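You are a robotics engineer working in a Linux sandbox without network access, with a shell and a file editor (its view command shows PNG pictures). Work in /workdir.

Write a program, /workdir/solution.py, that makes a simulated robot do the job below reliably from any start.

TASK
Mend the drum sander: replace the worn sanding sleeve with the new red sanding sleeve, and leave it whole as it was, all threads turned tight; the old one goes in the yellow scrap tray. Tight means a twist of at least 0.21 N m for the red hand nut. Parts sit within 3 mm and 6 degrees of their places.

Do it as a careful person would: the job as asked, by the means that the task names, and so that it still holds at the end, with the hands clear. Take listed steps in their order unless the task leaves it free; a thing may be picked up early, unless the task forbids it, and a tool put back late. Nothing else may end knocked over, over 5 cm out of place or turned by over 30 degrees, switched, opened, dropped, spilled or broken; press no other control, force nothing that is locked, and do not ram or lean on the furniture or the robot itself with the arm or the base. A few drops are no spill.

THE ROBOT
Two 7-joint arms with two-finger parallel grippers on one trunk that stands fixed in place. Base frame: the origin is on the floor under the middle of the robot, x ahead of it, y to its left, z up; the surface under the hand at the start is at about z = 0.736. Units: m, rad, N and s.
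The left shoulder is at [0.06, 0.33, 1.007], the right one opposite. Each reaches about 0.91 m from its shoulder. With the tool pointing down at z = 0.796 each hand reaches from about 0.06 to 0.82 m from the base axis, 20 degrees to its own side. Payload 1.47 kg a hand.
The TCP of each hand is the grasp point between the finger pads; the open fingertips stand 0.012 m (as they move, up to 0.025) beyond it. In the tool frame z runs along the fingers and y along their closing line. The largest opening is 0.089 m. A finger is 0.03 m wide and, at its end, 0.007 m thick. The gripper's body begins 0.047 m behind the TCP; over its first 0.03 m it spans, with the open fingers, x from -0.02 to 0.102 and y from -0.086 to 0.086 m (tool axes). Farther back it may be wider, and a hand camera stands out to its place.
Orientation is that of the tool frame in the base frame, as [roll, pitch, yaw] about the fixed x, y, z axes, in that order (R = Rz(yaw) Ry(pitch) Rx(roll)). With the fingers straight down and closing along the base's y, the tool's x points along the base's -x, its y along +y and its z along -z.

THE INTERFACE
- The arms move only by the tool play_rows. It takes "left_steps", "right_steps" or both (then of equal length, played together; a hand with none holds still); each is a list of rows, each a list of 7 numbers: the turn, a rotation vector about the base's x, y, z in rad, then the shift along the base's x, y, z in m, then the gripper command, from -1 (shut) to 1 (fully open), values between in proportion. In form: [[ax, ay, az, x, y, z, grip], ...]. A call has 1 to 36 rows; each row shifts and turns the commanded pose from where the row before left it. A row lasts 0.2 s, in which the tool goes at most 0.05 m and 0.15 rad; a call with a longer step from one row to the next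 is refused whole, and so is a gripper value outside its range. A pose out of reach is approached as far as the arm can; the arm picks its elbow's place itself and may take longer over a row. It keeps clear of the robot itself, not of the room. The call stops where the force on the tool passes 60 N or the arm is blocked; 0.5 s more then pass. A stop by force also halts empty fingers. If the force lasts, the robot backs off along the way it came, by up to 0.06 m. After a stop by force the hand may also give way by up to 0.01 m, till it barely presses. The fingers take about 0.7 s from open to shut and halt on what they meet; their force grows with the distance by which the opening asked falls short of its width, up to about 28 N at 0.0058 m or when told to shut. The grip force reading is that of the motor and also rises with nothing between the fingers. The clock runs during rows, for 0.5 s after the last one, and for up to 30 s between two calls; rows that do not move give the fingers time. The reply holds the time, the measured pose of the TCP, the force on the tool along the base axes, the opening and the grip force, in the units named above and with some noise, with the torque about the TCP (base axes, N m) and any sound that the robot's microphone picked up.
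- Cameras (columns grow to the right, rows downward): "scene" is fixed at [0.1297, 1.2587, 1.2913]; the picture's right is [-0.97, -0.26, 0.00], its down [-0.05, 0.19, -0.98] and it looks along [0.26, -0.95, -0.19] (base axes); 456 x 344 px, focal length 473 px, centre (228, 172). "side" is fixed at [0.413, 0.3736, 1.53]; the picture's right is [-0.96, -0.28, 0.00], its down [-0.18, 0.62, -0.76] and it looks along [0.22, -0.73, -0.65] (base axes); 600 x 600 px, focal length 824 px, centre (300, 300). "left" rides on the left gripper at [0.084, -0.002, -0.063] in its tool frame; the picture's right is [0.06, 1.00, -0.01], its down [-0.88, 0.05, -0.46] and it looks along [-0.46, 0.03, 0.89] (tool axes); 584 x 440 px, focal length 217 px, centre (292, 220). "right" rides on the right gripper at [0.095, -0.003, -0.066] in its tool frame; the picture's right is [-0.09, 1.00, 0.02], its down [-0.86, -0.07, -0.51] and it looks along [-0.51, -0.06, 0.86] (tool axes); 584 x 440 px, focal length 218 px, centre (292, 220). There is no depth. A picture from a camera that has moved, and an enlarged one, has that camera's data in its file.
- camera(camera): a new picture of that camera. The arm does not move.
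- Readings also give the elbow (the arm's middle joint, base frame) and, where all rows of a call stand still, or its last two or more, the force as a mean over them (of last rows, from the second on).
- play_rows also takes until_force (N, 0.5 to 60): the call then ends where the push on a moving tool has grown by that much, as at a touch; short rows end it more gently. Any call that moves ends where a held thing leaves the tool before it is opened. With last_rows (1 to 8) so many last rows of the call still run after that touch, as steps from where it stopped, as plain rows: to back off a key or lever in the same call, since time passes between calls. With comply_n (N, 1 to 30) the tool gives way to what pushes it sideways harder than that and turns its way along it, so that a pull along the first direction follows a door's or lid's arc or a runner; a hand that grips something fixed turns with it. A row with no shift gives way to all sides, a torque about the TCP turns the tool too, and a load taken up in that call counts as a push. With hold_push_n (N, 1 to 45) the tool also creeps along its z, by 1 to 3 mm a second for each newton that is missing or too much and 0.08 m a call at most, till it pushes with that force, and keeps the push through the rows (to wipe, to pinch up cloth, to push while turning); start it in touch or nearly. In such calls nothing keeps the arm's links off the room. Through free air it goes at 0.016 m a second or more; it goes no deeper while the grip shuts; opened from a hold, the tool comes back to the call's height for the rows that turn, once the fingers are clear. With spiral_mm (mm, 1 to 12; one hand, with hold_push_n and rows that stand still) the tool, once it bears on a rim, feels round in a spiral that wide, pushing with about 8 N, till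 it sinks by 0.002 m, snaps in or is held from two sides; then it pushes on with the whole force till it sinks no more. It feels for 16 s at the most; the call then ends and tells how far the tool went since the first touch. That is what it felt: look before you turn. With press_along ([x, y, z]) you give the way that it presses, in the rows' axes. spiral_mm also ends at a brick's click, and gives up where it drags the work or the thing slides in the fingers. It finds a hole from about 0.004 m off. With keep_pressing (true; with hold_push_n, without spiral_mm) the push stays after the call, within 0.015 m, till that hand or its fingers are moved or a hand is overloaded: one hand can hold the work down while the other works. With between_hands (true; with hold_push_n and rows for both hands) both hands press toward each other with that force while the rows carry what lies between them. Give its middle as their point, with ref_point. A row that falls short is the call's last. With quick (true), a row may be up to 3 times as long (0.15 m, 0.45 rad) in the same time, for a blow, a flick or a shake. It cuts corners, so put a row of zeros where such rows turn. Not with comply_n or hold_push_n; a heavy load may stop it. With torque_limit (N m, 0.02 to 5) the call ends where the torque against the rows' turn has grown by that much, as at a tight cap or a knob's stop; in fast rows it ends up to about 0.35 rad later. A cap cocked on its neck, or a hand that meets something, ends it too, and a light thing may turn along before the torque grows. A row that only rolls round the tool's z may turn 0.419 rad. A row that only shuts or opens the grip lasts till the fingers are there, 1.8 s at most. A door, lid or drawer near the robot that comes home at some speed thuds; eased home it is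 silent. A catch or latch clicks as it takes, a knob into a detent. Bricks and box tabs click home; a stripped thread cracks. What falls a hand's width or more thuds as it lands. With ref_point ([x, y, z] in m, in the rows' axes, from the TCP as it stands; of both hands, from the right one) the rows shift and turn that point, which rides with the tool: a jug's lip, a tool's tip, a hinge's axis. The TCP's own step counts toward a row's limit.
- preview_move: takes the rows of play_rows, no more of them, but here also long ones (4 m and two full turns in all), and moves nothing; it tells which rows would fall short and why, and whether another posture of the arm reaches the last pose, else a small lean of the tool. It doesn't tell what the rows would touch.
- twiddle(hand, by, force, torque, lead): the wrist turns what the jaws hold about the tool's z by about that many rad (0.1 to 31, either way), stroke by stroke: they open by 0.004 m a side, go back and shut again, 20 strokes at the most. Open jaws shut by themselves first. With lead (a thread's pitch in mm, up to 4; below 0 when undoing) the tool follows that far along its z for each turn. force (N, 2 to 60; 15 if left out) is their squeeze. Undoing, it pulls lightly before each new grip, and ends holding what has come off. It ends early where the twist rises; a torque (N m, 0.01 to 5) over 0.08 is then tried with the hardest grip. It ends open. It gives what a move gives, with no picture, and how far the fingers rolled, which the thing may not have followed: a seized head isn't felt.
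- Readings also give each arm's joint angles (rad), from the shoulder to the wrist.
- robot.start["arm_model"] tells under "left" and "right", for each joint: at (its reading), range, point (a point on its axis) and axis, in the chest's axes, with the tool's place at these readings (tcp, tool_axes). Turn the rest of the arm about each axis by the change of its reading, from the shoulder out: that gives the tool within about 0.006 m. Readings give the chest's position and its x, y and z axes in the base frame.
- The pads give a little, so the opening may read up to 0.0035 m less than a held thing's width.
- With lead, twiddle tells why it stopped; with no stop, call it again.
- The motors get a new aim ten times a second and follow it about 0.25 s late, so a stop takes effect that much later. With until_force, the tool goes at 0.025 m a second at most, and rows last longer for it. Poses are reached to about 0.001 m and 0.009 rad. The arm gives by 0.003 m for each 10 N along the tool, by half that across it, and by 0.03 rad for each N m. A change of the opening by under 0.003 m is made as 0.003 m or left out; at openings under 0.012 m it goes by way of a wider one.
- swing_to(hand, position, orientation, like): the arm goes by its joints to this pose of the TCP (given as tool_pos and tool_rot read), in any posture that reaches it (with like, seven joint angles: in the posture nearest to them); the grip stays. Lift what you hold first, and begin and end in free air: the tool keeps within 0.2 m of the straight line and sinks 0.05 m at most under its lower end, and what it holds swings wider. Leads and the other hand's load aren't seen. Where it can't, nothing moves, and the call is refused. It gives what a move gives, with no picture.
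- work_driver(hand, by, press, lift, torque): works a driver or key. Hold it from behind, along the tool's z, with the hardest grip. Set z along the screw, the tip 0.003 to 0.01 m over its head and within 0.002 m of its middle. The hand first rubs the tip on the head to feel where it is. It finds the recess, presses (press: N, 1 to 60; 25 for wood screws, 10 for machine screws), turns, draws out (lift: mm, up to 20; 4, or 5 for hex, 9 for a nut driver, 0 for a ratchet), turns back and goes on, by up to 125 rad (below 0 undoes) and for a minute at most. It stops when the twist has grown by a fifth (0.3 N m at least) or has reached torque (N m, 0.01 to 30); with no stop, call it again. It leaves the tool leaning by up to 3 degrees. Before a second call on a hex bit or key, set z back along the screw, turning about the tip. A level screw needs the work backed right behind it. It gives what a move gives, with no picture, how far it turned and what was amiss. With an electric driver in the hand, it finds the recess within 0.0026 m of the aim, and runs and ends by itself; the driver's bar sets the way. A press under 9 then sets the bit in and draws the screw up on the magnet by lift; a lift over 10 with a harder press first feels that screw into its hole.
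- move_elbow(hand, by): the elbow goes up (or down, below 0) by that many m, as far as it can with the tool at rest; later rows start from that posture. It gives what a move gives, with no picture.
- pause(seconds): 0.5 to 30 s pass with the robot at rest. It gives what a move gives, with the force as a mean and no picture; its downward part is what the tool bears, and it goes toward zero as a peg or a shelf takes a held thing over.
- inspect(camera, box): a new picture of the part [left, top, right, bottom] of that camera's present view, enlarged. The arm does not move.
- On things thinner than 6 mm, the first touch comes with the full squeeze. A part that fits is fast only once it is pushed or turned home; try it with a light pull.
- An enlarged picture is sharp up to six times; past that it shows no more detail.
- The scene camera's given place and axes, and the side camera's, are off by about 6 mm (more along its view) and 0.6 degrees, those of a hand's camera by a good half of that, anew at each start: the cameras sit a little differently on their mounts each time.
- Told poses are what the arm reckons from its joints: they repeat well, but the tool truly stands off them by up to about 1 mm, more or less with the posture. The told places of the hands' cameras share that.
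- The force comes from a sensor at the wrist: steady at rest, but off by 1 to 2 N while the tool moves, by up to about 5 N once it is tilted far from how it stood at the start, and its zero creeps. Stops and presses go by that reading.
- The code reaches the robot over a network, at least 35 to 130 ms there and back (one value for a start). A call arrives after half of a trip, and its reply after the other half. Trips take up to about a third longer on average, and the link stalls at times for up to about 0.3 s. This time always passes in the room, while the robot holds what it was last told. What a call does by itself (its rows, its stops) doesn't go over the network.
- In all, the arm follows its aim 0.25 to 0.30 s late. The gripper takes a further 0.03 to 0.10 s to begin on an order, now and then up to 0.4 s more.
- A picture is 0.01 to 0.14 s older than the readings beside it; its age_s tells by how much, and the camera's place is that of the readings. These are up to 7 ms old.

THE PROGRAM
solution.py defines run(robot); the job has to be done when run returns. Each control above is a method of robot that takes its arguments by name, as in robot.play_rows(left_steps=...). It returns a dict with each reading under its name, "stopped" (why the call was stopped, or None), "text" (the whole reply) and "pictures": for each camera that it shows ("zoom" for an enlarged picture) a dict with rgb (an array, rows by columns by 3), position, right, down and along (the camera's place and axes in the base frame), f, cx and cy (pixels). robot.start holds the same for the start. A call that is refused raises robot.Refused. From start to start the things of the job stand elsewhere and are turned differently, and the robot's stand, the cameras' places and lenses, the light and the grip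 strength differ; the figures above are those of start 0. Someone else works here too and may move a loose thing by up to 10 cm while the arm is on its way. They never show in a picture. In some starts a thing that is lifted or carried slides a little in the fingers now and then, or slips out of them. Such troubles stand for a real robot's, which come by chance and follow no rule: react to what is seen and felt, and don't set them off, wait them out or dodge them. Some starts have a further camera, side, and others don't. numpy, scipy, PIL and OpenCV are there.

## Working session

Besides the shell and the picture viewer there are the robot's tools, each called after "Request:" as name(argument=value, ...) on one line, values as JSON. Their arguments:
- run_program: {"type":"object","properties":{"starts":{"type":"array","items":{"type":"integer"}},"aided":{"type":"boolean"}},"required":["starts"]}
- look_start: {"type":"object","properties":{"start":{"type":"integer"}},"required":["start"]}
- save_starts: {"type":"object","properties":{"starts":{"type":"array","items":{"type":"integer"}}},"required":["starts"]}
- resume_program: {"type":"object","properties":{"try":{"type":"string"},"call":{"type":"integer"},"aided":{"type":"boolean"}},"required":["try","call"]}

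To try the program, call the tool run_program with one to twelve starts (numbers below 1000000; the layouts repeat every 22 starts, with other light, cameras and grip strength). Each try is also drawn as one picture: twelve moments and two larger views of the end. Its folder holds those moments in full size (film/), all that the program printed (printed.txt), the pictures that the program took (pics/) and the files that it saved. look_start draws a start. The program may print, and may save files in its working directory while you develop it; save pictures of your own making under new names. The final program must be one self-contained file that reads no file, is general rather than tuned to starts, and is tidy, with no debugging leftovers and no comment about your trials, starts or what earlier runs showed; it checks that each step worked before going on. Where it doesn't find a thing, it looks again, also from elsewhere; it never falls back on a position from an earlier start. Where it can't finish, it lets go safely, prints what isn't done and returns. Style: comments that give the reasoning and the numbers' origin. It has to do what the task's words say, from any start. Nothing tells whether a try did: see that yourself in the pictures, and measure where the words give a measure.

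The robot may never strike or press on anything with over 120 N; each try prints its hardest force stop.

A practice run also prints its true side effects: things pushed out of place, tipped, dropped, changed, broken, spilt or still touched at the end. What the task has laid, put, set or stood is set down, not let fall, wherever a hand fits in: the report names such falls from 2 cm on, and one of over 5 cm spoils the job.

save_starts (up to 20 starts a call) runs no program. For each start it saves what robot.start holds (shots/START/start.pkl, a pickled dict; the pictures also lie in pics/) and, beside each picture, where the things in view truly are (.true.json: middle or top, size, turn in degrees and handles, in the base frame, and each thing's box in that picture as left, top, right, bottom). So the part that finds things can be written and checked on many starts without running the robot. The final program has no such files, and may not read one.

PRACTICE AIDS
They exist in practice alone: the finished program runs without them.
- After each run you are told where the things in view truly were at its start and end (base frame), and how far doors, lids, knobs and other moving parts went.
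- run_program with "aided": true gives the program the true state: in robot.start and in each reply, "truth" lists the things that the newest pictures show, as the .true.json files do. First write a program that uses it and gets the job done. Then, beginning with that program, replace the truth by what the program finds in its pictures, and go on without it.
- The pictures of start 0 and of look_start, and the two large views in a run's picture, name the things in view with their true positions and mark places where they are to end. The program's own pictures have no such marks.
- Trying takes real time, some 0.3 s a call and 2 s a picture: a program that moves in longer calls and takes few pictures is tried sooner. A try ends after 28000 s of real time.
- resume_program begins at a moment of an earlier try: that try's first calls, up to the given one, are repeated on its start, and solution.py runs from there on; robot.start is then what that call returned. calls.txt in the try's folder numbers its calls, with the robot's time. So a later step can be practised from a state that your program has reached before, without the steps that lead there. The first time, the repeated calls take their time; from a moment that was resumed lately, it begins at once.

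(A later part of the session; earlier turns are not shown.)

```bash
cd /workdir && sed -n 1,520p solution.py
```

```text
"""Replace the worn sleeve of the drum sander.

The right arm does the work and its camera does the looking.  It surveys the
bench, undoes the hand nut, parks the parts that sit over the sleeve, stands
the worn sleeve in the scrap tray, slides the new one on, rebuilds the stack
and tightens the nut.  Each part is looked for just before it is taken,
measured in the fingers before it is fitted, and checked on its seat.

Units are m, rad and N unless a name or comment says otherwise.
"""
from collections import namedtuple
from contextlib import suppress
from itertools import product

import cv2
import numpy as np
from scipy import ndimage, optimize
from scipy.spatial.transform import Rotation

MM = 0.001
DEG = np.pi / 180
UP = np.array([0.0, 0.0, 1.0])
UPRIGHT = np.eye(3)

# A little under what one row may shift, turn, and roll about the tool's z.
ROW_SHIFT, ROW_TURN, ROW_ROLL = 0.04, 0.14, 0.4


class Trouble(Exception):
    """A step did not work."""


class Dropped(Trouble):
    """The held part has left the fingers."""


class Missing(Trouble):
    """A search of the whole table did not turn the part up."""


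class NoWay(Trouble):
    """The hand cannot get somewhere, and has stayed in free air."""


# ------------------------------------------------------------------ geometry

def turn(vector):
    return Rotation.from_rotvec(vector).as_matrix()


def turn_between(start, end):
    return Rotation.from_matrix(end @ np.swapaxes(start, -1, -2)).as_rotvec()


def length(vectors):
    return np.linalg.norm(vectors, axis=-1)


def unit(vectors):
    return vectors / (length(vectors)[..., None] + 1e-12)


def angle_between(start, end):
    return length(turn_between(start, end))


def level_distance(points, point):
    return length((points - point)[..., :2])


def at_height(point, height):
    return np.r_[point[:2], height]


class Pose(namedtuple("Pose", "pos rot")):
    """A frame: its origin and its axes (columns) in the base frame."""

    def to_base(self, points):
        return np.asarray(points) @ self.rot.T + self.pos

    def to_own(self, points):
        return (np.asarray(points) - self.pos) @ self.rot

    def shifted(self, shift):
        return Pose(self.pos + shift, self.rot)

    def turned(self, vector, pivot):
        rot = turn(vector)
        return Pose(pivot + rot @ (self.pos - pivot), rot @ self.rot)

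    def carried(self, before, after):
        """This frame after the frame it rides on went from before to after."""
        return Pose(after.to_base(before.to_own(self.pos)),
                    after.rot @ before.rot.T @ self.rot)


def stacked(poses):
    """Many poses as one whose fields have a leading axis."""
    return Pose(*map(np.array, zip(*poses)))


def heading_of(rot):
    """The compass direction of the camera's side of a tool."""
    return np.arctan2(rot[0, 1], -rot[1, 1])


def lean_of(rot):
    """A tool's lean; over 0 where the camera's side is on top."""
    return np.arctan2(rot[2, 0], -rot[2, 2])


def wrapped(angle):
    return (angle + np.pi) % (2 * np.pi) - np.pi


def between(start, end, share):
    return Pose(start.pos + share * (end.pos - start.pos),
                turn(share * turn_between(start.rot, end.rot)) @ start.rot)


def line(start, end, step=ROW_SHIFT):
    """Poses after start up to end, each within the limits of one row."""
    count = 1 + int(max(length(end.pos - start.pos) / step,
                        angle_between(start.rot, end.rot) / ROW_TURN))
    return [between(start, end, share) for share in np.arange(1, count + 1) / count]


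def attitude(heading, lean=0.0):
    """Tool axes with the camera toward heading and the closing line level.

    The hand leans away from the camera's side, so the camera comes on top.
    """
    down = np.diag([1.0, -1.0, -1.0])
    return turn(heading * UP) @ turn([0, -lean, 0]) @ down


# --------------------------------------------------------------- the gripper

WIDEST = 0.089
FINGER_HALF_WIDTH = 0.015


def fingertip(opening):
    """How far the tips stand beyond the TCP.

    The fingers ride on 55 mm links, which gives the 12 mm (open) to 25 mm
    (shut) of the data sheet.
    """
    across = 0.0355 - (WIDEST - opening) / 2
    return np.sqrt(0.055 ** 2 - across ** 2) - 0.030


def fingers_hide(points, eye, opening):
    """Which points (tool frame) a finger, its link or the palm hides."""
    half, tip = opening / 2, fingertip(opening)
    boxes = [((-0.016, half + 0.0007, -0.030), (0.016, half + 0.012, tip + MM)),
             ((-0.020, half + 0.003, -0.050), (0.020, half + 0.030, tip - 0.028)),
             ((-0.022, 0.0, -0.090), (0.022, 0.090, -0.044))]
    hidden = np.zeros(len(points), bool)
    for mirror in ([1, 1, 1], [1, -1, 1]):
        origin, ray = eye * mirror, (points - eye) * mirror + 1e-9
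        for low, high in boxes:
            one, other = (low - origin) / ray, (high - origin) / ray
            enter = np.minimum(one, other).max(axis=1)
            leave = np.maximum(one, other).min(axis=1)
            hidden |= (enter < leave) & (enter < 1) & (leave > 0)
    return hidden


# ----------------------------------------------------------------- the parts

# A ring of a turned part, in mm: outer and bore radius, lower and upper face
# over the part's foot, middle, and whether its edges show sharply.
Ring = namedtuple("Ring", "radius bore foot top x y sharp", defaults=(0, 0, True))

# Sizes were measured in enlarged pictures and with the fingers.  They hold at
# scale 1; the scale of the sander at hand is measured on it.
NUT = [Ring(12.4, 6.2, 0, 7.5), Ring(17.0, 6.4, 7.5, 22.0)] + [
    Ring(5.85, 0, 7.5, 22.0, 16.15 * np.cos(k * 60 * DEG), 16.15 * np.sin(k * 60 * DEG))
    for k in range(6)]
WASHER = [Ring(16.9, 8.55, 0, 5.1)]
WHEEL = [Ring(18.05, 8.5, 18.0, 34.6), Ring(28.35, 8.5, 1.0, 18.0),
         Ring(50.0, 8.5, 0, 17.5, sharp=False)]
SPACER = [Ring(13.55, 8.55, 0, 20.1)]
FLANGE = [Ring(29.2, 8.55, 0, 7.9)]
SLEEVE = [Ring(27.8, 25.75, 0, 59.8)]
DRUM = [Ring(25.1, 0, 0, 61.1), Ring(29.2, 0, -7.9, 0, sharp=False)]  # with the flange under it

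# An upright cylinder that the hand has to keep out of.
Post = namedtuple("Post", "x y foot top radius")


class Square(namedtuple("Square", "middle yaw half")):
    """The outline of the base plate or the tray, at the height of its top."""

    def margin(self, point):
        """How far inside the outline a point lies."""
        return self.half - abs((point - self.middle) @ turn(self.yaw * UP))[:2].max()

    def posts(self, solid):
        side = np.linspace([self.half, -self.half, 0], [self.half, self.half, 0], 10, False)
        rim = np.vstack([self.middle + side @ turn((self.yaw + k * 90 * DEG) * UP).T
                         for k in range(4)])
        core = [Post(*self.middle[:2], 0.0, self.middle[2], self.half)] if solid else []
        return core + [Post(x, y, 0.0, top, 0.0) for x, y, top in rim]


class Part:
    """A turned part: its shape, and the pose of the middle of its foot.

    While it is lost, pose tells only where to begin looking.
    """

    def __init__(self, name, rings, scale=1.0, pose=None):
        self.name, self.rings, self.scale, self.pose = name, rings, scale, pose
        self.lost = pose is None

    def at(self, pose, scale=None):
        """The same part, supposed elsewhere."""
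        return type(self)(self.name, self.rings, scale or self.scale, pose)

    def found_at(self, pose):
        self.pose, self.lost = pose, False

    def resting(self, spot, rot):
        """The same part so turned, with its middle over a spot that it lies on."""
        part = self.at(Pose(spot, rot))
        return self.at(part.pose.shifted(spot - np.r_[part.middle[:2], part.lowest]))

    def spins(self):
        """The part as it may be turned about its axis, where that shows."""
        return [self.at(self.pose.turned(angle * DEG * self.axis, self.middle))
                for angle in (range(-30, 30, 10) if self.rings is NUT else [0])]

    @property
    def mm(self):
        return self.scale * MM

    @property
    def height(self):
        return max(ring.top for ring in self.rings) * self.mm

    @property
    def radius(self):
        return max(ring.radius + np.hypot(ring.x, ring.y) for ring in self.rings) * self.mm

    @property
    def axis(self):
        return self.pose.rot[:, 2]

    @property
    def middle(self):
        return self.pose.pos + self.axis * self.height / 2

    @property
    def tilt(self):
        return np.arccos(np.clip(self.axis[2], -1, 1))

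    @property
    def lies_flat(self):
        return abs(self.axis[2]) > np.cos(8 * DEG)

    @property
    def lowest(self):
        return self.pose.pos[2] + self.mm * min(
            self.pose.rot[2] @ [ring.x, ring.y, face] - ring.radius * np.sin(self.tilt)
            for ring in self.rings for face in (ring.foot, ring.top))

    def posts(self):
        """Upright cylinders round the part's rings."""
        flat, steep, posts = abs(self.axis[2]), np.sin(self.tilt), []
        for ring in self.rings:
            radius, half = ring.radius * self.mm, (ring.top - ring.foot) / 2 * self.mm
            x, y, z = self.pose.to_base(self.mm * np.array([ring.x, ring.y, ring.foot]) + half * UP)
            reach = flat * half + steep * radius
            posts.append(Post(x, y, z - reach, z + reach, np.hypot(radius, steep * half)))
        return posts

    def _cuts(self, starts, ends):
        """Which lines (own frame, mm) run through the part's material."""
        ray = ends - starts + 1e-9
        flat = ray[:, :2]
        cut = np.zeros(len(starts), bool)
        for ring in self.rings:
            off = starts[:, :2] - [ring.x, ring.y]
            faces = ([[ring.foot], [ring.top]] - starts[:, 2]) / ray[:, 2]
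            enter, leave = np.clip(np.sort(faces, axis=0), 0, 1)
            nearest = np.clip(-(off * flat).sum(1) / (flat ** 2).sum(1), enter, leave)
            near, first, last = (length(off + flat * k[:, None]) for k in (nearest, enter, leave))
            cut |= (leave > enter) & (near < ring.radius) & (np.maximum(first, last) > ring.bore)
        return cut

    def hides(self, points, eye):
        return self._cuts(self.pose.to_own(points) / self.mm, self.pose.to_own(eye) / self.mm)

    def share_inside(self, other):
        """The share of this part's core that lies in the other's material."""
        circle = np.exp(1j * np.arange(12) * 30 * DEG)
        core = self.pose.to_base(self.mm * np.array(
            [[ring.x + spot.real, ring.y + spot.imag, (ring.foot + ring.top) / 2]
             for ring in self.rings[:3] for spot in circle * (ring.radius + ring.bore) / 2]))
        return other.hides(core, core + 1e-5).mean()

    def clashes(self, others):
        """Whether it would take up the same room as one of the others."""
        return any(max(self.share_inside(other), other.share_inside(self)) > 0.2
                   for other in others)

    def edges(self, eye, spacing=1.5):
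        """Points (own frame, mm) and tangents of the edges seen from eye."""
        eye = self.pose.to_own(eye) / self.mm
        points, tangents, outward = [], [], []

        def add(ring, radius, angles, heights, side, face):
            angles, heights = np.broadcast_arrays(angles, heights)
            radial = np.c_[np.cos(angles), np.sin(angles), 0 * angles]
            points.append(radius * radial + [ring.x, ring.y, 0] + np.outer(heights, UP))
            tangents.append(np.cross(UP, radial) if face else UP + 0 * radial)
            outward.append(side * radial + face * UP)

        for ring in self.rings:
            if not ring.sharp:
                continue
            for radius, side in ((ring.radius, 1), (ring.bore, -1)):
                angles = np.linspace(0, 2 * np.pi, int(2 * np.pi * radius / spacing), False)
                add(ring, radius, angles, ring.top, side, 1)
                add(ring, radius, angles, ring.foot, side, -1)
            off = eye[:2] - [ring.x, ring.y]
            if length(off) > 1.5 * ring.radius:
                heights = np.arange(ring.foot + spacing, ring.top, spacing)
                for way in (1, -1):
                    graze = np.arctan2(off[1], off[0]) + way * np.arccos(ring.radius / length(off))
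                    add(ring, ring.radius, graze, heights, 1, 0)
        points, tangents, outward = map(np.vstack, (points, tangents, outward))
        beside = points + 0.2 * outward
        buried = self._cuts(beside, points + 0.2 * outward * [1, 1, -1])
        shown = ~self._cuts(beside, eye) & ~buried
        return points[shown], tangents[shown]


class Fingers(Part):
    """The open fingers, as a part whose foot lies between their tips and
    whose one ring is the gap between them."""

    # The straight edges of a finger's outline: the pad's end and far side, the
    # finger's back and end.  In mm along the tool's x, from the pad's face
    # outward, and from the tip; measured in enlarged pictures.
    LINES = np.array([[[-10.0, -0.1, -0.8], [10.0, -0.1, -0.8]],
                      [[-14.3, -0.2, -5.0], [-14.3, -0.2, -32.0]],
                      [[15.2, 6.9, -3.0], [15.2, 6.9, -14.0]],
                      [[15.3, 3.0, -1.5], [15.3, 6.3, -1.5]]])

    def edges(self, eye, spacing=None):
        lines = self.LINES + [0, self.rings[0].radius, 0]
        starts, ends = np.swapaxes(np.vstack([lines, lines * [1, -1, 1]]), 0, 1)
        return np.linspace(starts, ends, 12).reshape(-1, 3), np.tile(unit(ends - starts), (12, 1))


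# -------------------------------------------------------------------- vision

# Hue and half its spread in degrees, least and most saturation and least
# brightness, all with the grey table taken as white.
COLOURS = {"red": (2, 22, 0.36, 1, 0), "yellow": (47, 13, 0.45, 1, 0),
           "blue": (220, 35, 0.3, 1, 0), "table": (0, 180, 0, 0.25, 0.4)}


class View:
    """A picture of the hand camera, with the hand as it then stood."""

    def __init__(self, picture, tool, opening):
        self.rgb, self.focal = picture["rgb"], picture["f"]
        self.centre = np.array([picture["cx"], picture["cy"]]) - 0.5
        self.size = np.array(self.rgb.shape[1::-1])
        self.told = Pose(np.array(picture["position"]),
                         np.c_[picture["right"], picture["down"], picture["along"]])
        self.camera, self.tool, self.opening = self.told, tool, opening
        self.white = None
        self._fields = {}

    def calibrate(self, error):
        """Allow for the camera's shift and turn on its bracket (tool axes)."""
        self.camera = Pose(self.told.pos + self.tool.rot @ error[:3],
                           turn(self.tool.rot @ error[3:]) @ self.told.rot)

    def project(self, points):
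        own = self.camera.to_own(points)
        return self.centre + self.focal * own[..., :2] / np.maximum(own[..., 2:], MM)

    def rays(self, pixels):
        own = np.c_[(pixels - self.centre) / self.focal, np.ones(len(pixels))]
        return unit(own) @ self.camera.rot.T

    def pixel_size(self, point):
        return max(self.camera.to_own(point)[2], 0.02) / self.focal

    def sees(self, points, others=()):
        pixels = self.project(points)
        seen = np.all((pixels > 2) & (pixels < self.size - 3), axis=1)
        if self.opening is not None:
            seen &= ~fingers_hide(self.tool.to_own(points), self.tool.to_own(self.camera.pos),
                                  self.opening)
        for other in others:
            seen &= ~other.hides(points, self.camera.pos)
        return seen

    def sample(self, image, pixels):
        column, row = np.moveaxis(np.clip(np.rint(pixels), 0, self.size - 1).astype(int), -1, 0)
        return image[row, column]

    def is_colour(self, colour, points):
        if colour not in self._fields:
            image = cv2.GaussianBlur((self.rgb / self.white + 0.02).astype(np.float32), (0, 0), 0.8)
            hue, saturation, value = cv2.split(cv2.cvtColor(image, cv2.COLOR_RGB2HSV))
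            middle, spread, least, most, darkest = COLOURS[colour]
            self._fields[colour] = ((abs((hue - middle + 180) % 360 - 180) <= spread)
                                    & (saturation >= least) & (saturation <= most)
                                    & (value >= darkest))
        return self.sample(self._fields[colour], self.project(points))

    def edge_field(self, blur):
        """Edge strength, and the same squashed to 0..1, as complex pictures.

        The squared gradient of each colour is summed, so that the phase is
        twice the edge's direction whichever side is brighter.  Logarithms
        make an edge in the hand's shadow count as much as one in the light.
        Steel may differ from the table in hue alone, so for the squashed
        picture brightness and two hues are each set against their own grain.
        """
        if blur not in self._fields:
            image = cv2.GaussianBlur(np.log(self.rgb.astype(np.float32) + 15), (0, 0), blur)
            slope = np.gradient(image, axis=1) + 1j * np.gradient(image, axis=0)
            mixed = slope @ np.float32([[1, 1, 1], [1, 0, -2], [1, -1, 1]])
            mixed /= np.median(abs(mixed), axis=(0, 1)) + 1e-5
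            energy = (abs(mixed) ** 2).sum(axis=2)
            squashed = (mixed ** 2).sum(axis=2) / (energy + 2 * np.median(energy) + 1e-5)
            self._fields[blur] = (slope ** 2).sum(axis=2), squashed
        return self._fields[blur]

    def outline(self, part, others=(), spacing=1.5):
        """The part's visible edge points (own frame, mm), their places in
        the base frame and their normals in the picture (complex)."""
        own, tangents = part.edges(self.camera.pos, spacing)
        points = part.pose.to_base(own * part.mm)
        along = unit(self.project(part.pose.to_base((own + 0.1 * tangents) * part.mm))
                     - self.project(points))
        seen = self.sees(points, others)
        return own[seen], points[seen], (along[:, 1] - 1j * along[:, 0])[seen]

    def blur_for(self, part, size):
        """The blur in pixels that is about so large at the part."""
        return max(0.8, round(2 * size / self.pixel_size(part.middle)) / 2)

    def match(self, part, shifts=((0, 0, 0),), others=(), spacing=1.5):
        """How well the part's edges, at each shift, run along the picture's:
        1 if all do, about 0 by chance."""
        _, points, normals = self.outline(part, others, spacing)
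        field = self.edge_field(self.blur_for(part, 0.5 * MM))[1]
        found = self.sample(field, self.project(points + np.asarray(shifts)[:, None]))
        # Less than 10 cm of edge in sight is too little to be sure of a part.
        return (found * np.conj(normals) ** 2).real.sum(axis=1) / max(len(points), 100 / spacing)

    def nearest_edges(self, part, points, normals, reach):
        """Pixels along each normal to the strongest edge, and its weight."""
        blur = self.blur_for(part, 0.2 * MM)
        reach = max(2.0, reach / self.pixel_size(part.middle))
        steps = np.linspace(-reach, reach, 41)
        spots = (self.project(points) @ [1, 1j])[:, None] + normals[:, None] * steps
        strength, sureness = (
            (ndimage.map_coordinates(field, [spots.imag, spots.real], order=1)
             * np.conj(normals[:, None]) ** 2).real for field in self.edge_field(blur))
        strength = np.sqrt(np.maximum(strength, 0))
        peak = strength == ndimage.maximum_filter1d(strength, 5, axis=1)
        peak[:, [0, -1]] = False
        best = (peak * np.sqrt(strength) * (1 - 0.6 * (steps / reach) ** 2)).argmax(axis=1)
        rows = np.arange(len(points))
        return steps[best], np.maximum(sureness[rows, best], 0) * peak[rows, best]


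def ranked(guesses, views, shifts, others=(), spacing=1.5):
    """Each guess at the shift where it matches best, the best of them first."""
    scores = np.array([sum(view.match(guess, shifts, others, spacing) for view in views)
                       for guess in guesses])
    return [guesses[k].at(guesses[k].pose.shifted(shifts[scores[k].argmax()]))
            for k in np.argsort(-scores.max(axis=1))]


def best_guess(guesses, views, shifts, others=()):
    if not guesses:
        raise Trouble("nothing of the right colour is in sight")
    return ranked(guesses, views, shifts, others)[0]


SPIN = (0, 0, 0.2)  # a swivel for upright parts: about their axis only


def fit(part, views, others=(), shift=0.003, swivel=0.0, scale=0.0):
    """Lay the part's edges on those of the pictures.

    shift, swivel (each for all base axes, or for each) and scale tell how far
    off the guess may be.  Returns the fitted part and its match.
    """
    slack = np.r_[np.broadcast_to(shift, 3), np.broadcast_to(swivel, 3), scale]

    def changed(amounts):
        change = amounts * slack
        return part.at(part.pose.turned(change[3:6], part.middle).shifted(change[:3]),
                       part.scale + change[6])

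    amounts = np.zeros(7)
    for reach in np.array([2.5, 2.0, 1.5, 1.2, 1.0, 0.8, 0.8]) * MM:
        matrix, vector = np.eye(7), -amounts
        now = changed(amounts)
        nudged = [changed(amounts + 0.01 * step) for step in np.eye(7)]
        for view in views:
            own, points, normals = view.outline(now, others)
            if len(own) < 10:
                continue
            offsets, weights = view.nearest_edges(now, points, normals, reach)
            moves = [view.project(other.pose.to_base(own * other.mm)) - view.project(points)
                     for other in nudged]
```

Request:
run_program(starts=[122,123,124,125,126,127,128,129,130,131,132])

```text
start 122: the program ran to its end; ended at 845 s after 478 calls; force stops 0; side effects: none; picture: runs/030_start122/film.png
truly, at the start (base frame, m): steel flange middle [0.667, -0.119, 0.767], turned -93.0 degrees; steel flange middle [0.667, -0.119, 0.834], turned -93.0 degrees; brass spacer middle [0.667, -0.119, 0.848], turned -93.0 degrees; small brush wheel middle [0.667, -0.119, 0.875], turned -93.0 degrees; thick washer middle [0.667, -0.119, 0.895], turned -93.0 degrees; red sanding sleeve middle [0.616, -0.211, 0.77], turned -114.0 degrees; red hand nut middle [0.667, -0.119, 0.909], turned -93.0 degrees; worn sanding sleeve middle [0.667, -0.119, 0.8], turned -93.0 degrees; yellow scrap tray top [0.655, -0.413, 0.745], turned -98.0 degrees; glue bottle middle [0.677, 0.084, 0.828], turned 178.0 degrees
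truly, at the end (base frame, m): steel flange middle [0.667, -0.119, 0.767], turned -92.0 degrees; steel flange middle [0.667, -0.119, 0.834], turned -88.0 degrees; brass spacer middle [0.668, -0.119, 0.848], turned -92.0 degrees; small brush wheel middle [0.667, -0.118, 0.875], turned -153.0 degrees; thick washer middle [0.668, -0.118, 0.895], turned -92.0 degrees; red sanding sleeve middle [0.667, -0.119, 0.8], turned -105.0 degrees; red hand nut middle [0.667, -0.119, 0.909], turned 20.0 degrees; worn sanding sleeve middle [0.654, -0.415, 0.774], turned -120.0 degrees; yellow scrap tray top [0.655, -0.413, 0.745], turned -98.0 degrees; glue bottle middle [0.677, 0.084, 0.828], turned 178.0 degrees
The new sleeve is on, the nut is tight and the old sleeve is in the tray.

start 123: the program ran to its end; ended at 996 s after 560 calls; force stops 0; side effects: none; picture: runs/030_start123/film.png
truly, at the start (base frame, m): steel flange middle [0.676, -0.189, 0.757], turned -88.0 degrees; steel flange middle [0.676, -0.189, 0.824], turned -88.0 degrees; brass spacer middle [0.676, -0.189, 0.837], turned -88.0 degrees; small brush wheel middle [0.676, -0.189, 0.864], turned -88.0 degrees; thick washer middle [0.676, -0.189, 0.883], turned -88.0 degrees; red sanding sleeve middle [0.577, -0.22, 0.76], turned 13.0 degrees; red hand nut middle [0.676, -0.189, 0.897], turned 16.0 degrees; worn sanding sleeve middle [0.676, -0.189, 0.79], turned -88.0 degrees; yellow scrap tray top [0.666, -0.472, 0.735], turned -88.0 degrees; small spray bottle middle [0.444, -0.4, 0.844], turned 118.0 degrees
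truly, at the end (base frame, m): steel flange middle [0.676, -0.189, 0.757], turned -88.0 degrees; steel flange middle [0.676, -0.189, 0.824], turned -90.0 degrees; brass spacer middle [0.676, -0.189, 0.837], turned -116.0 degrees; small brush wheel middle [0.676, -0.189, 0.864], turned -91.0 degrees; thick washer middle [0.676, -0.189, 0.883], turned -26.0 degrees; red sanding sleeve middle [0.676, -0.189, 0.79], turned 14.0 degrees; red hand nut middle [0.676, -0.189, 0.897], turned 176.0 degrees; worn sanding sleeve middle [0.666, -0.472, 0.764], turned 141.0 degrees; yellow scrap tray top [0.666, -0.472, 0.735], turned -88.0 degrees; small spray bottle middle [0.444, -0.4, 0.844], turned 118.0 degrees
washer: it slipped out of the fingers; trying again
washer: the fingers did not get it; trying again
spacer: it slipped out of the fingers; trying again
The new sleeve is on, the nut is tight and the old sleeve is in the tray.

start 124: the program ran to its end; ended at 894 s after 540 calls; force stops 0; side effects: none; picture: runs/030_start124/film.png
truly, at the start (base frame, m): steel flange middle [0.696, -0.214, 0.755], turned -92.0 degrees; steel flange middle [0.696, -0.214, 0.818], turned -92.0 degrees; small brush wheel middle [0.696, -0.214, 0.857], turned -92.0 degrees; thick washer middle [0.696, -0.214, 0.875], turned -92.0 degrees; red sanding sleeve middle [0.527, -0.221, 0.758], turned -113.0 degrees; red hand nut middle [0.696, -0.214, 0.89], turned -115.0 degrees; worn sanding sleeve middle [0.696, -0.214, 0.786], turned -92.0 degrees; yellow scrap tray top [0.691, -0.507, 0.735], turned -89.0 degrees; short silver stud middle [0.649, 0.228, 0.746], turned -92.0 degrees
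truly, at the end (base frame, m): steel flange middle [0.697, -0.214, 0.755], turned -92.0 degrees; steel flange middle [0.696, -0.214, 0.818], turned -107.0 degrees; small brush wheel middle [0.696, -0.214, 0.857], turned -92.0 degrees; thick washer middle [0.696, -0.214, 0.875], turned -92.0 degrees; red sanding sleeve middle [0.697, -0.214, 0.786], turned -115.0 degrees; red hand nut middle [0.696, -0.214, 0.888], turned 17.0 degrees; worn sanding sleeve middle [0.69, -0.508, 0.762], turned -118.0 degrees; yellow scrap tray top [0.691, -0.507, 0.735], turned -89.0 degrees
The new sleeve is on, the nut is tight and the old sleeve is in the tray.

start 125: the program ran to its end; ended at 977 s after 538 calls; force stops 0; side effects: none; picture: runs/030_start125/film.png
truly, at the start (base frame, m): steel flange middle [0.663, -0.1, 0.764], turned -96.0 degrees; steel flange middle [0.663, -0.1, 0.829], turned -96.0 degrees; small brush wheel middle [0.663, -0.1, 0.868], turned -96.0 degrees; thick washer middle [0.663, -0.1, 0.887], turned -96.0 degrees; red sanding sleeve middle [0.5, -0.224, 0.768], turned 75.0 degrees; red hand nut middle [0.663, -0.1, 0.901], turned -96.0 degrees; worn sanding sleeve middle [0.663, -0.1, 0.796], turned -96.0 degrees; yellow scrap tray top [0.642, -0.351, 0.743], turned -79.0 degrees
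truly, at the end (base frame, m): steel flange middle [0.663, -0.1, 0.764], turned -96.0 degrees; steel flange middle [0.663, -0.1, 0.829], turned -102.0 degrees; small brush wheel middle [0.663, -0.1, 0.868], turned -95.0 degrees; thick washer middle [0.663, -0.1, 0.887], turned -94.0 degrees; red sanding sleeve middle [0.663, -0.1, 0.796], turned 81.0 degrees; red hand nut middle [0.663, -0.1, 0.901], turned -144.0 degrees; worn sanding sleeve middle [0.642, -0.353, 0.772], turned -123.0 degrees; yellow scrap tray top [0.642, -0.351, 0.743], turned -79.0 degrees
flange: the fingers did not get it; trying again
The new sleeve is on, the nut is tight and the old sleeve is in the tray.

start 126: the program ran to its end; ended at 920 s after 491 calls; force stops 0; side effects: none; picture: runs/030_start126/film.png
truly, at the start (base frame, m): steel flange middle [0.657, -0.172, 0.762], turned -93.0 degrees; steel flange middle [0.657, -0.172, 0.828], turned -93.0 degrees; small brush wheel middle [0.657, -0.172, 0.869], turned -93.0 degrees; thick washer middle [0.657, -0.172, 0.888], turned -93.0 degrees; red sanding sleeve middle [0.582, -0.078, 0.765], turned -33.0 degrees; red hand nut middle [0.657, -0.172, 0.902], turned -93.0 degrees; worn sanding sleeve middle [0.657, -0.172, 0.795], turned -93.0 degrees; yellow scrap tray top [0.658, -0.425, 0.74], turned -90.0 degrees; small spray bottle middle [0.417, -0.485, 0.849], turned 91.0 degrees; glue bottle middle [0.646, 0.042, 0.824], turned 84.0 degrees; water bottle middle [0.504, -0.24, 0.799], turned 77.0 degrees
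truly, at the end (base frame, m): steel flange middle [0.658, -0.172, 0.762], turned -93.0 degrees; small brush wheel middle [0.658, -0.171, 0.869], turned -92.0 degrees; thick washer middle [0.658, -0.172, 0.888], turned -91.0 degrees; red sanding sleeve middle [0.658, -0.172, 0.795], turned -45.0 degrees; red hand nut middle [0.657, -0.172, 0.902], turned -145.0 degrees; worn sanding sleeve middle [0.659, -0.425, 0.769], turned -132.0 degrees; yellow scrap tray top [0.658, -0.425, 0.74], turned -90.0 degrees; water bottle middle [0.504, -0.24, 0.799], turned 77.0 degrees; glue bottle middle [0.646, 0.042, 0.824], turned 84.0 degrees; leaflet middle [0.86, -0.152, 0.862], turned -95.0 degrees
The new sleeve is on, the nut is tight and the old sleeve is in the tray.

start 127: the program ran to its end; ended at 898 s after 516 calls; force stops 0; side effects: none; picture: runs/030_start127/film.png
truly, at the start (base frame, m): steel flange middle [0.645, -0.027, 0.772], turned -91.0 degrees; steel flange middle [0.645, -0.027, 0.835], turned -91.0 degrees; brass spacer middle [0.645, -0.027, 0.848], turned -91.0 degrees; small brush wheel middle [0.645, -0.027, 0.874], turned -91.0 degrees; thick washer middle [0.645, -0.027, 0.892], turned -91.0 degrees; red sanding sleeve middle [0.65, 0.084, 0.775], turned 5.0 degrees; red hand nut middle [0.645, -0.027, 0.905], turned -91.0 degrees; worn sanding sleeve middle [0.645, -0.027, 0.803], turned -91.0 degrees; yellow scrap tray top [0.614, -0.294, 0.752], turned -100.0 degrees
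truly, at the end (base frame, m): steel flange middle [0.646, -0.027, 0.772], turned -91.0 degrees; steel flange middle [0.646, -0.027, 0.835], turned -90.0 degrees; brass spacer middle [0.646, -0.027, 0.848], turned -91.0 degrees; small brush wheel middle [0.645, -0.027, 0.874], turned -72.0 degrees; thick washer middle [0.645, -0.027, 0.892], turned -91.0 degrees; red sanding sleeve middle [0.646, -0.027, 0.803], turned 72.0 degrees; red hand nut middle [0.645, -0.027, 0.905], turned 179.0 degrees; worn sanding sleeve middle [0.614, -0.296, 0.779], turned -119.0 degrees; yellow scrap tray top [0.614, -0.294, 0.752], turned -100.0 degrees; leaflet middle [0.843, 0.069, 0.887], turned -97.0 degrees
brush wheel: it slipped out of the fingers; trying again
brush wheel: it slipped out of the fingers; trying again
The new sleeve is on, the nut is tight and the old sleeve is in the tray.

start 128: the program ran to its end; ended at 838 s after 494 calls; force stops 0; side effects: none; picture: runs/030_start128/film.png
truly, at the start (base frame, m): steel flange middle [0.671, -0.109, 0.774], turned -91.0 degrees; steel flange middle [0.671, -0.109, 0.842], turned -91.0 degrees; brass spacer middle [0.671, -0.109, 0.856], turned -91.0 degrees; small brush wheel middle [0.671, -0.109, 0.882], turned -91.0 degrees; thick washer middle [0.671, -0.109, 0.901], turned -91.0 degrees; red sanding sleeve middle [0.637, -0.204, 0.778], turned 83.0 degrees; red hand nut middle [0.671, -0.109, 0.916], turned 76.0 degrees; worn sanding sleeve middle [0.671, -0.109, 0.808], turned -91.0 degrees; yellow scrap tray top [0.582, -0.347, 0.753], turned -86.0 degrees
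truly, at the end (base frame, m): steel flange middle [0.671, -0.109, 0.774], turned -88.0 degrees; steel flange middle [0.671, -0.108, 0.842], turned -89.0 degrees; brass spacer middle [0.672, -0.108, 0.856], turned -90.0 degrees; small brush wheel middle [0.671, -0.108, 0.882], turned -90.0 degrees; thick washer middle [0.672, -0.109, 0.901], turned -88.0 degrees; red sanding sleeve middle [0.671, -0.109, 0.808], turned 99.0 degrees; red hand nut middle [0.671, -0.109, 0.916], turned 153.0 degrees; worn sanding sleeve middle [0.584, -0.351, 0.782], turned -113.0 degrees; yellow scrap tray top [0.584, -0.348, 0.753], turned -86.0 degrees; yellow scrap tray middle [0.584, -0.348, 0.763], turned -86.0 degrees
The new sleeve is on, the nut is tight and the old sleeve is in the tray.

start 129: the program ran to its end; ended at 869 s after 483 calls; force stops 0; side effects: none; picture: runs/030_start129/film.png
truly, at the start (base frame, m): steel flange middle [0.673, -0.138, 0.769], turned -93.0 degrees; steel flange middle [0.673, -0.138, 0.832], turned -93.0 degrees; small brush wheel middle [0.673, -0.138, 0.87], turned -93.0 degrees; thick washer middle [0.673, -0.138, 0.888], turned -93.0 degrees; red sanding sleeve middle [0.697, -0.248, 0.772], turned 168.0 degrees; red hand nut middle [0.673, -0.138, 0.903], turned 73.0 degrees; worn sanding sleeve middle [0.673, -0.138, 0.8], turned -93.0 degrees; yellow scrap tray top [0.634, -0.402, 0.749], turned -85.0 degrees; water bottle middle [0.443, -0.359, 0.808], turned -27.0 degrees
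truly, at the end (base frame, m): steel flange middle [0.673, -0.137, 0.769], turned -94.0 degrees; steel flange middle [0.673, -0.138, 0.832], turned -92.0 degrees; small brush wheel middle [0.673, -0.137, 0.87], turned -90.0 degrees; thick washer middle [0.674, -0.138, 0.888], turned -92.0 degrees; red sanding sleeve middle [0.673, -0.137, 0.8], turned 145.0 degrees; red hand nut middle [0.673, -0.138, 0.901], turned -113.0 degrees; worn sanding sleeve middle [0.634, -0.403, 0.776], turned -178.0 degrees; yellow scrap tray top [0.634, -0.402, 0.749], turned -85.0 degrees; water bottle middle [0.443, -0.359, 0.808], turned -27.0 degrees
spacer: the fingers did not get it; trying again
The new sleeve is on, the nut is tight and the old sleeve is in the tray.

start 130: the program ran to its end; ended at 874 s after 498 calls; force stops 0; side effects: none; picture: runs/030_start130/film.png
truly, at the start (base frame, m): steel flange middle [0.692, -0.29, 0.766], turned -104.0 degrees; steel flange middle [0.692, -0.29, 0.831], turned -104.0 degrees; small brush wheel middle [0.692, -0.29, 0.869], turned -104.0 degrees; thick washer middle [0.692, -0.29, 0.888], turned -104.0 degrees; red sanding sleeve middle [0.54, -0.275, 0.77], turned -131.0 degrees; red hand nut middle [0.692, -0.29, 0.901], turned -104.0 degrees; worn sanding sleeve middle [0.692, -0.29, 0.798], turned -104.0 degrees; yellow scrap tray top [0.593, -0.489, 0.745], turned -100.0 degrees
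truly, at the end (base frame, m): steel flange middle [0.692, -0.29, 0.766], turned -104.0 degrees; steel flange middle [0.692, -0.289, 0.831], turned -101.0 degrees; small brush wheel middle [0.692, -0.289, 0.869], turned -101.0 degrees; thick washer middle [0.692, -0.29, 0.888], turned -103.0 degrees; red sanding sleeve middle [0.692, -0.29, 0.798], turned -134.0 degrees; red hand nut middle [0.692, -0.29, 0.901], turned -37.0 degrees; worn sanding sleeve middle [0.592, -0.49, 0.773], turned -123.0 degrees; yellow scrap tray top [0.595, -0.489, 0.745], turned -100.0 degrees; glue bottle middle [0.639, -0.108, 0.829], turned 150.0 degrees
The new sleeve is on, the nut is tight and the old sleeve is in the tray.

start 131: the program ran to its end; ended at 831 s after 474 calls; force stops 0; side effects: none; picture: runs/030_start131/film.png
truly, at the start (base frame, m): steel flange middle [0.692, -0.177, 0.756], turned -97.0 degrees; steel flange middle [0.692, -0.177, 0.821], turned -97.0 degrees; brass spacer middle [0.692, -0.177, 0.834], turned -97.0 degrees; small brush wheel middle [0.692, -0.177, 0.86], turned -97.0 degrees; thick washer middle [0.692, -0.177, 0.878], turned -97.0 degrees; red sanding sleeve middle [0.667, -0.26, 0.759], turned -11.0 degrees; red hand nut middle [0.692, -0.177, 0.892], turned -97.0 degrees; worn sanding sleeve middle [0.692, -0.177, 0.788], turned -97.0 degrees; yellow scrap tray top [0.629, -0.448, 0.735], turned -91.0 degrees
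truly, at the end (base frame, m): steel flange middle [0.693, -0.177, 0.756], turned -97.0 degrees; steel flange middle [0.693, -0.177, 0.821], turned -95.0 degrees; brass spacer middle [0.693, -0.177, 0.834], turned -94.0 degrees; small brush wheel middle [0.692, -0.178, 0.86], turned -93.0 degrees; thick washer middle [0.693, -0.177, 0.878], turned -95.0 degrees; red sanding sleeve middle [0.693, -0.177, 0.788], turned -91.0 degrees; red hand nut middle [0.692, -0.177, 0.892], turned 168.0 degrees; worn sanding sleeve middle [0.63, -0.449, 0.763], turned -151.0 degrees; yellow scrap tray top [0.629, -0.448, 0.735], turned -91.0 degrees
The new sleeve is on, the nut is tight and the old sleeve is in the tray.

start 132: the program ran to its end; ended at 858 s after 496 calls; force stops 0; side effects: none; picture: runs/030_start132/film.png
truly, at the start (base frame, m): steel flange middle [0.677, -0.186, 0.762], turned -91.0 degrees; steel flange middle [0.677, -0.186, 0.829], turned -91.0 degrees; small brush wheel middle [0.677, -0.186, 0.87], turned -91.0 degrees; thick washer middle [0.677, -0.186, 0.889], turned -91.0 degrees; red sanding sleeve middle [0.508, -0.224, 0.766], turned -111.0 degrees; red hand nut middle [0.677, -0.186, 0.907], turned -129.0 degrees; worn sanding sleeve middle [0.677, -0.186, 0.795], turned -91.0 degrees; yellow scrap tray top [0.651, -0.459, 0.74], turned -93.0 degrees
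truly, at the end (base frame, m): steel flange middle [0.677, -0.186, 0.762], turned -91.0 degrees; steel flange middle [0.677, -0.186, 0.829], turned -91.0 degrees; small brush wheel middle [0.677, -0.185, 0.87], turned -90.0 degrees; thick washer middle [0.677, -0.186, 0.889], turned 167.0 degrees; red sanding sleeve middle [0.677, -0.186, 0.795], turned -111.0 degrees; red hand nut middle [0.677, -0.186, 0.903], turned 16.0 degrees; worn sanding sleeve middle [0.649, -0.46, 0.77], turned -115.0 degrees; yellow scrap tray top [0.651, -0.459, 0.74], turned -93.0 degrees
washer: it slipped out of the fingers; trying again
The new sleeve is on, the nut is tight and the old sleeve is in the tray.
```

View /workdir/runs/030_start127/film.png

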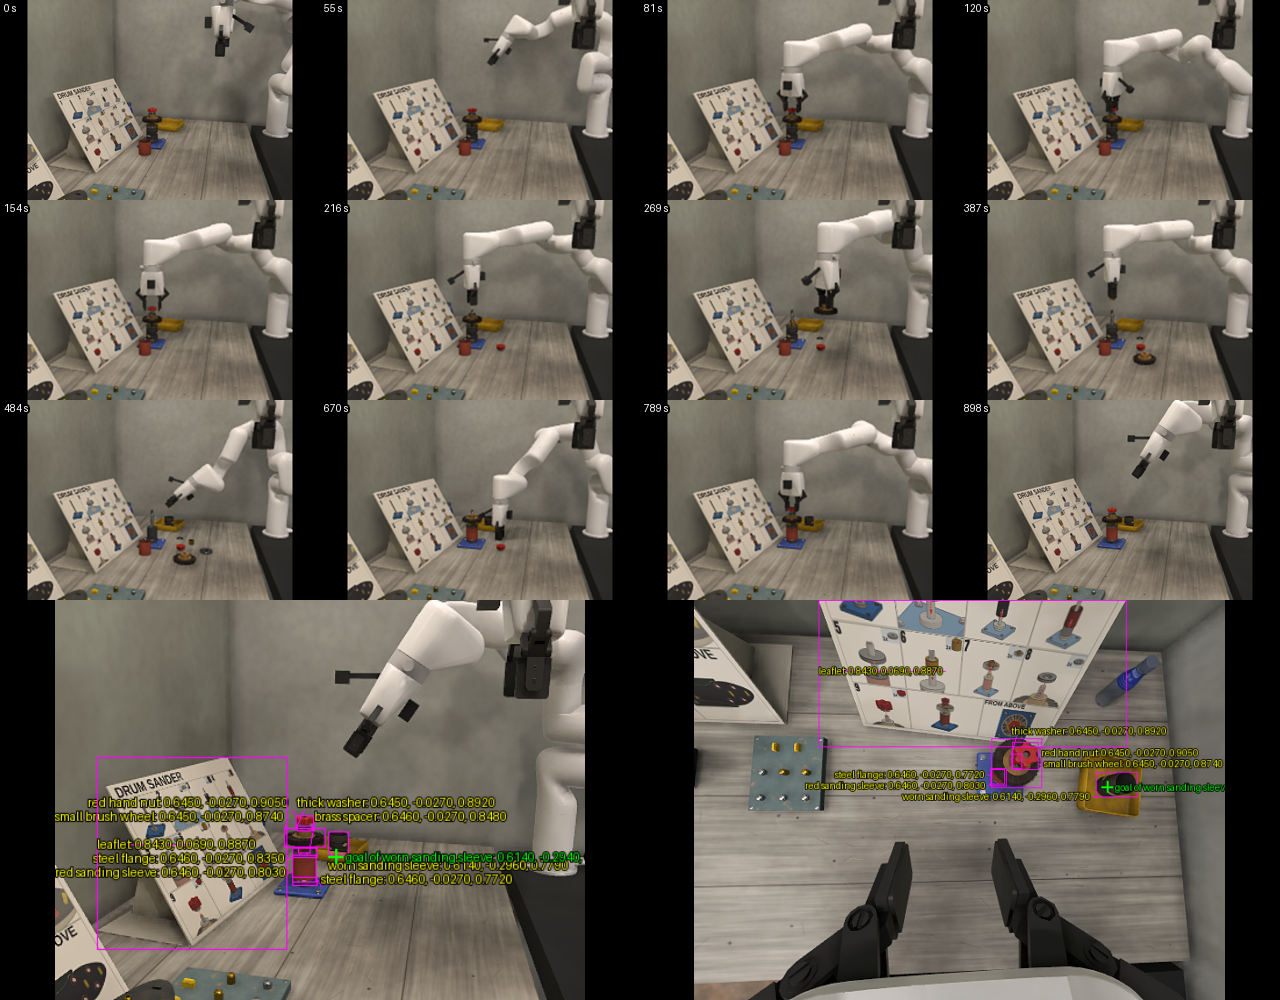

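```bash
cd /workdir && ls runs/030_start127 && tail -22 runs/030_start127/calls.txt | cut -c1-260 && grep -n "def tighten" -A70 solution.py | head -130
```

```text
calls.txt
film
film.png
pics
printed.txt
solution.py
495 853.6 s play_rows
496 854.6 s play_rows
497 855.6 s play_rows
498 856.5 s play_rows
499 857.7 s play_rows
500 866.3 s play_rows
501 868.0 s play_rows
502 870.0 s play_rows
503 870.0 s inspect
504 875.7 s play_rows
505 876.7 s play_rows
506 877.7 s play_rows
507 879.1 s play_rows
508 885.9 s play_rows
509 887.0 s play_rows
510 888.2 s play_rows
511 889.8 s play_rows
512 889.8 s inspect
513 892.0 s play_rows
514 893.3 s play_rows
515 896.9 s swing_to
516 897.9 s play_rows
2014:    def tighten(self, heading, zero):
2015-        """Turn on in steps so small that the twist overshoots little, though
2016-        it rises steeply at the end; tells whether the nut came tight."""
2017-        for _ in range(4):
2018-            missing = TIGHT - (self.torque() - zero)
2019-            steps = self.steps_to(heading, 0.01)[:36]
2020-            if missing < 0.05 or self.twist(steps, torque_limit=missing):
2021-                break
2022-        # That stop relaxes the arm, so the twist is built up again and read at rest.
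2023-        for _ in range(8):
2024-            if self.torque() - zero > TIGHT:
2025-                return True
2026-            self.twist([-0.008, 0, 0])
2027-        return False
2028-
2029-    def screw_on(self, nut):
2030-        """Start the held nut on the thread, run it down and tighten it."""
2031-        arm, seat = self.arm, self.seat(nut)
2032-        lean, first, last = self.stroke_range()
2033-        self.slip_on()
2034-        # It sinks 5 mm over the spindle's end before the thread begins.
2035-        self.lower_load(self.spindle_top - 0.012, force=4)
2036-        if self.load.pose.pos[2] > self.spindle_top - 0.0025:
2037-            arm.feel_round(6)
2038-            self.lower_load(self.spindle_top - 0.012, force=4)
2039-        if abs(lean_of(arm.aim.rot) - lean) > 3 * DEG:
2040-            self.let_go()
2041-            self.rise(0.025)
2042-            self.reach_round_nut(last, lean)
2043-
2044-        turned, snug = 0.0, False
2045-        while turned < 2 * np.pi * 0.019 / PITCH:
2046-            zero = self.regrip_nut(last + DEG, np.floor, lean)
2047-            if snug and self.tighten(first, zero):
2048-                break
2049-            # A millimetre's lead presses it onto the thread with 3 N.
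2050-            arm.aim = arm.aim.shifted(-MM * UP)
2051-            near = self.load.pose.pos[2] < seat[2] + 0.004
2052-            before = heading_of(arm.aim.rot)
2053-            stop = self.twist(self.steps_to(first, 0.08 if near else 0.3), torque_limit=0.1)
2054-            snug = stop or self.torque() - zero > 0.08
2055-            turned += max(before - heading_of(arm.aim.rot), 1.0)
2056-        else:
2057-            raise Trouble("it does not take to the thread")
2058-        self.let_go()
2059-        self.sight_nut()
2060-        self.rise(0.025)
2061-        if not self.is_seated(nut):
2062-            raise Trouble("it came tight elsewhere than on its seat")
2063-
2064-    def transfer(self, part, put):
2065-        """Take a part and put it somewhere, and try anew after a mishap.
2066-
2067-        A part that has fallen over or sits badly in the fingers is first
2068-        stood on a free spot, as upright as the hand can turn it.
2069-        """
2070-        self.tried, failures, searches = [], 0, 0
2071-        for _ in range(15):
2072-            try:
2073-                if not self.hold:
2074-                    if part.lost:
2075-                        self.seek(part)
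2076-                    if put == self.mount and self.is_seated(part):
2077-                        return None
2078-                    if part is self.nut and self.on_spindle(part.middle):
2079-                        self.undo_nut()
2080-                    else:
2081-                        self.take(part)
2082-                    failures = 0
2083-                self.measure_load()
2084-                if put == self.park or self.well_held() and failures < 2:
```

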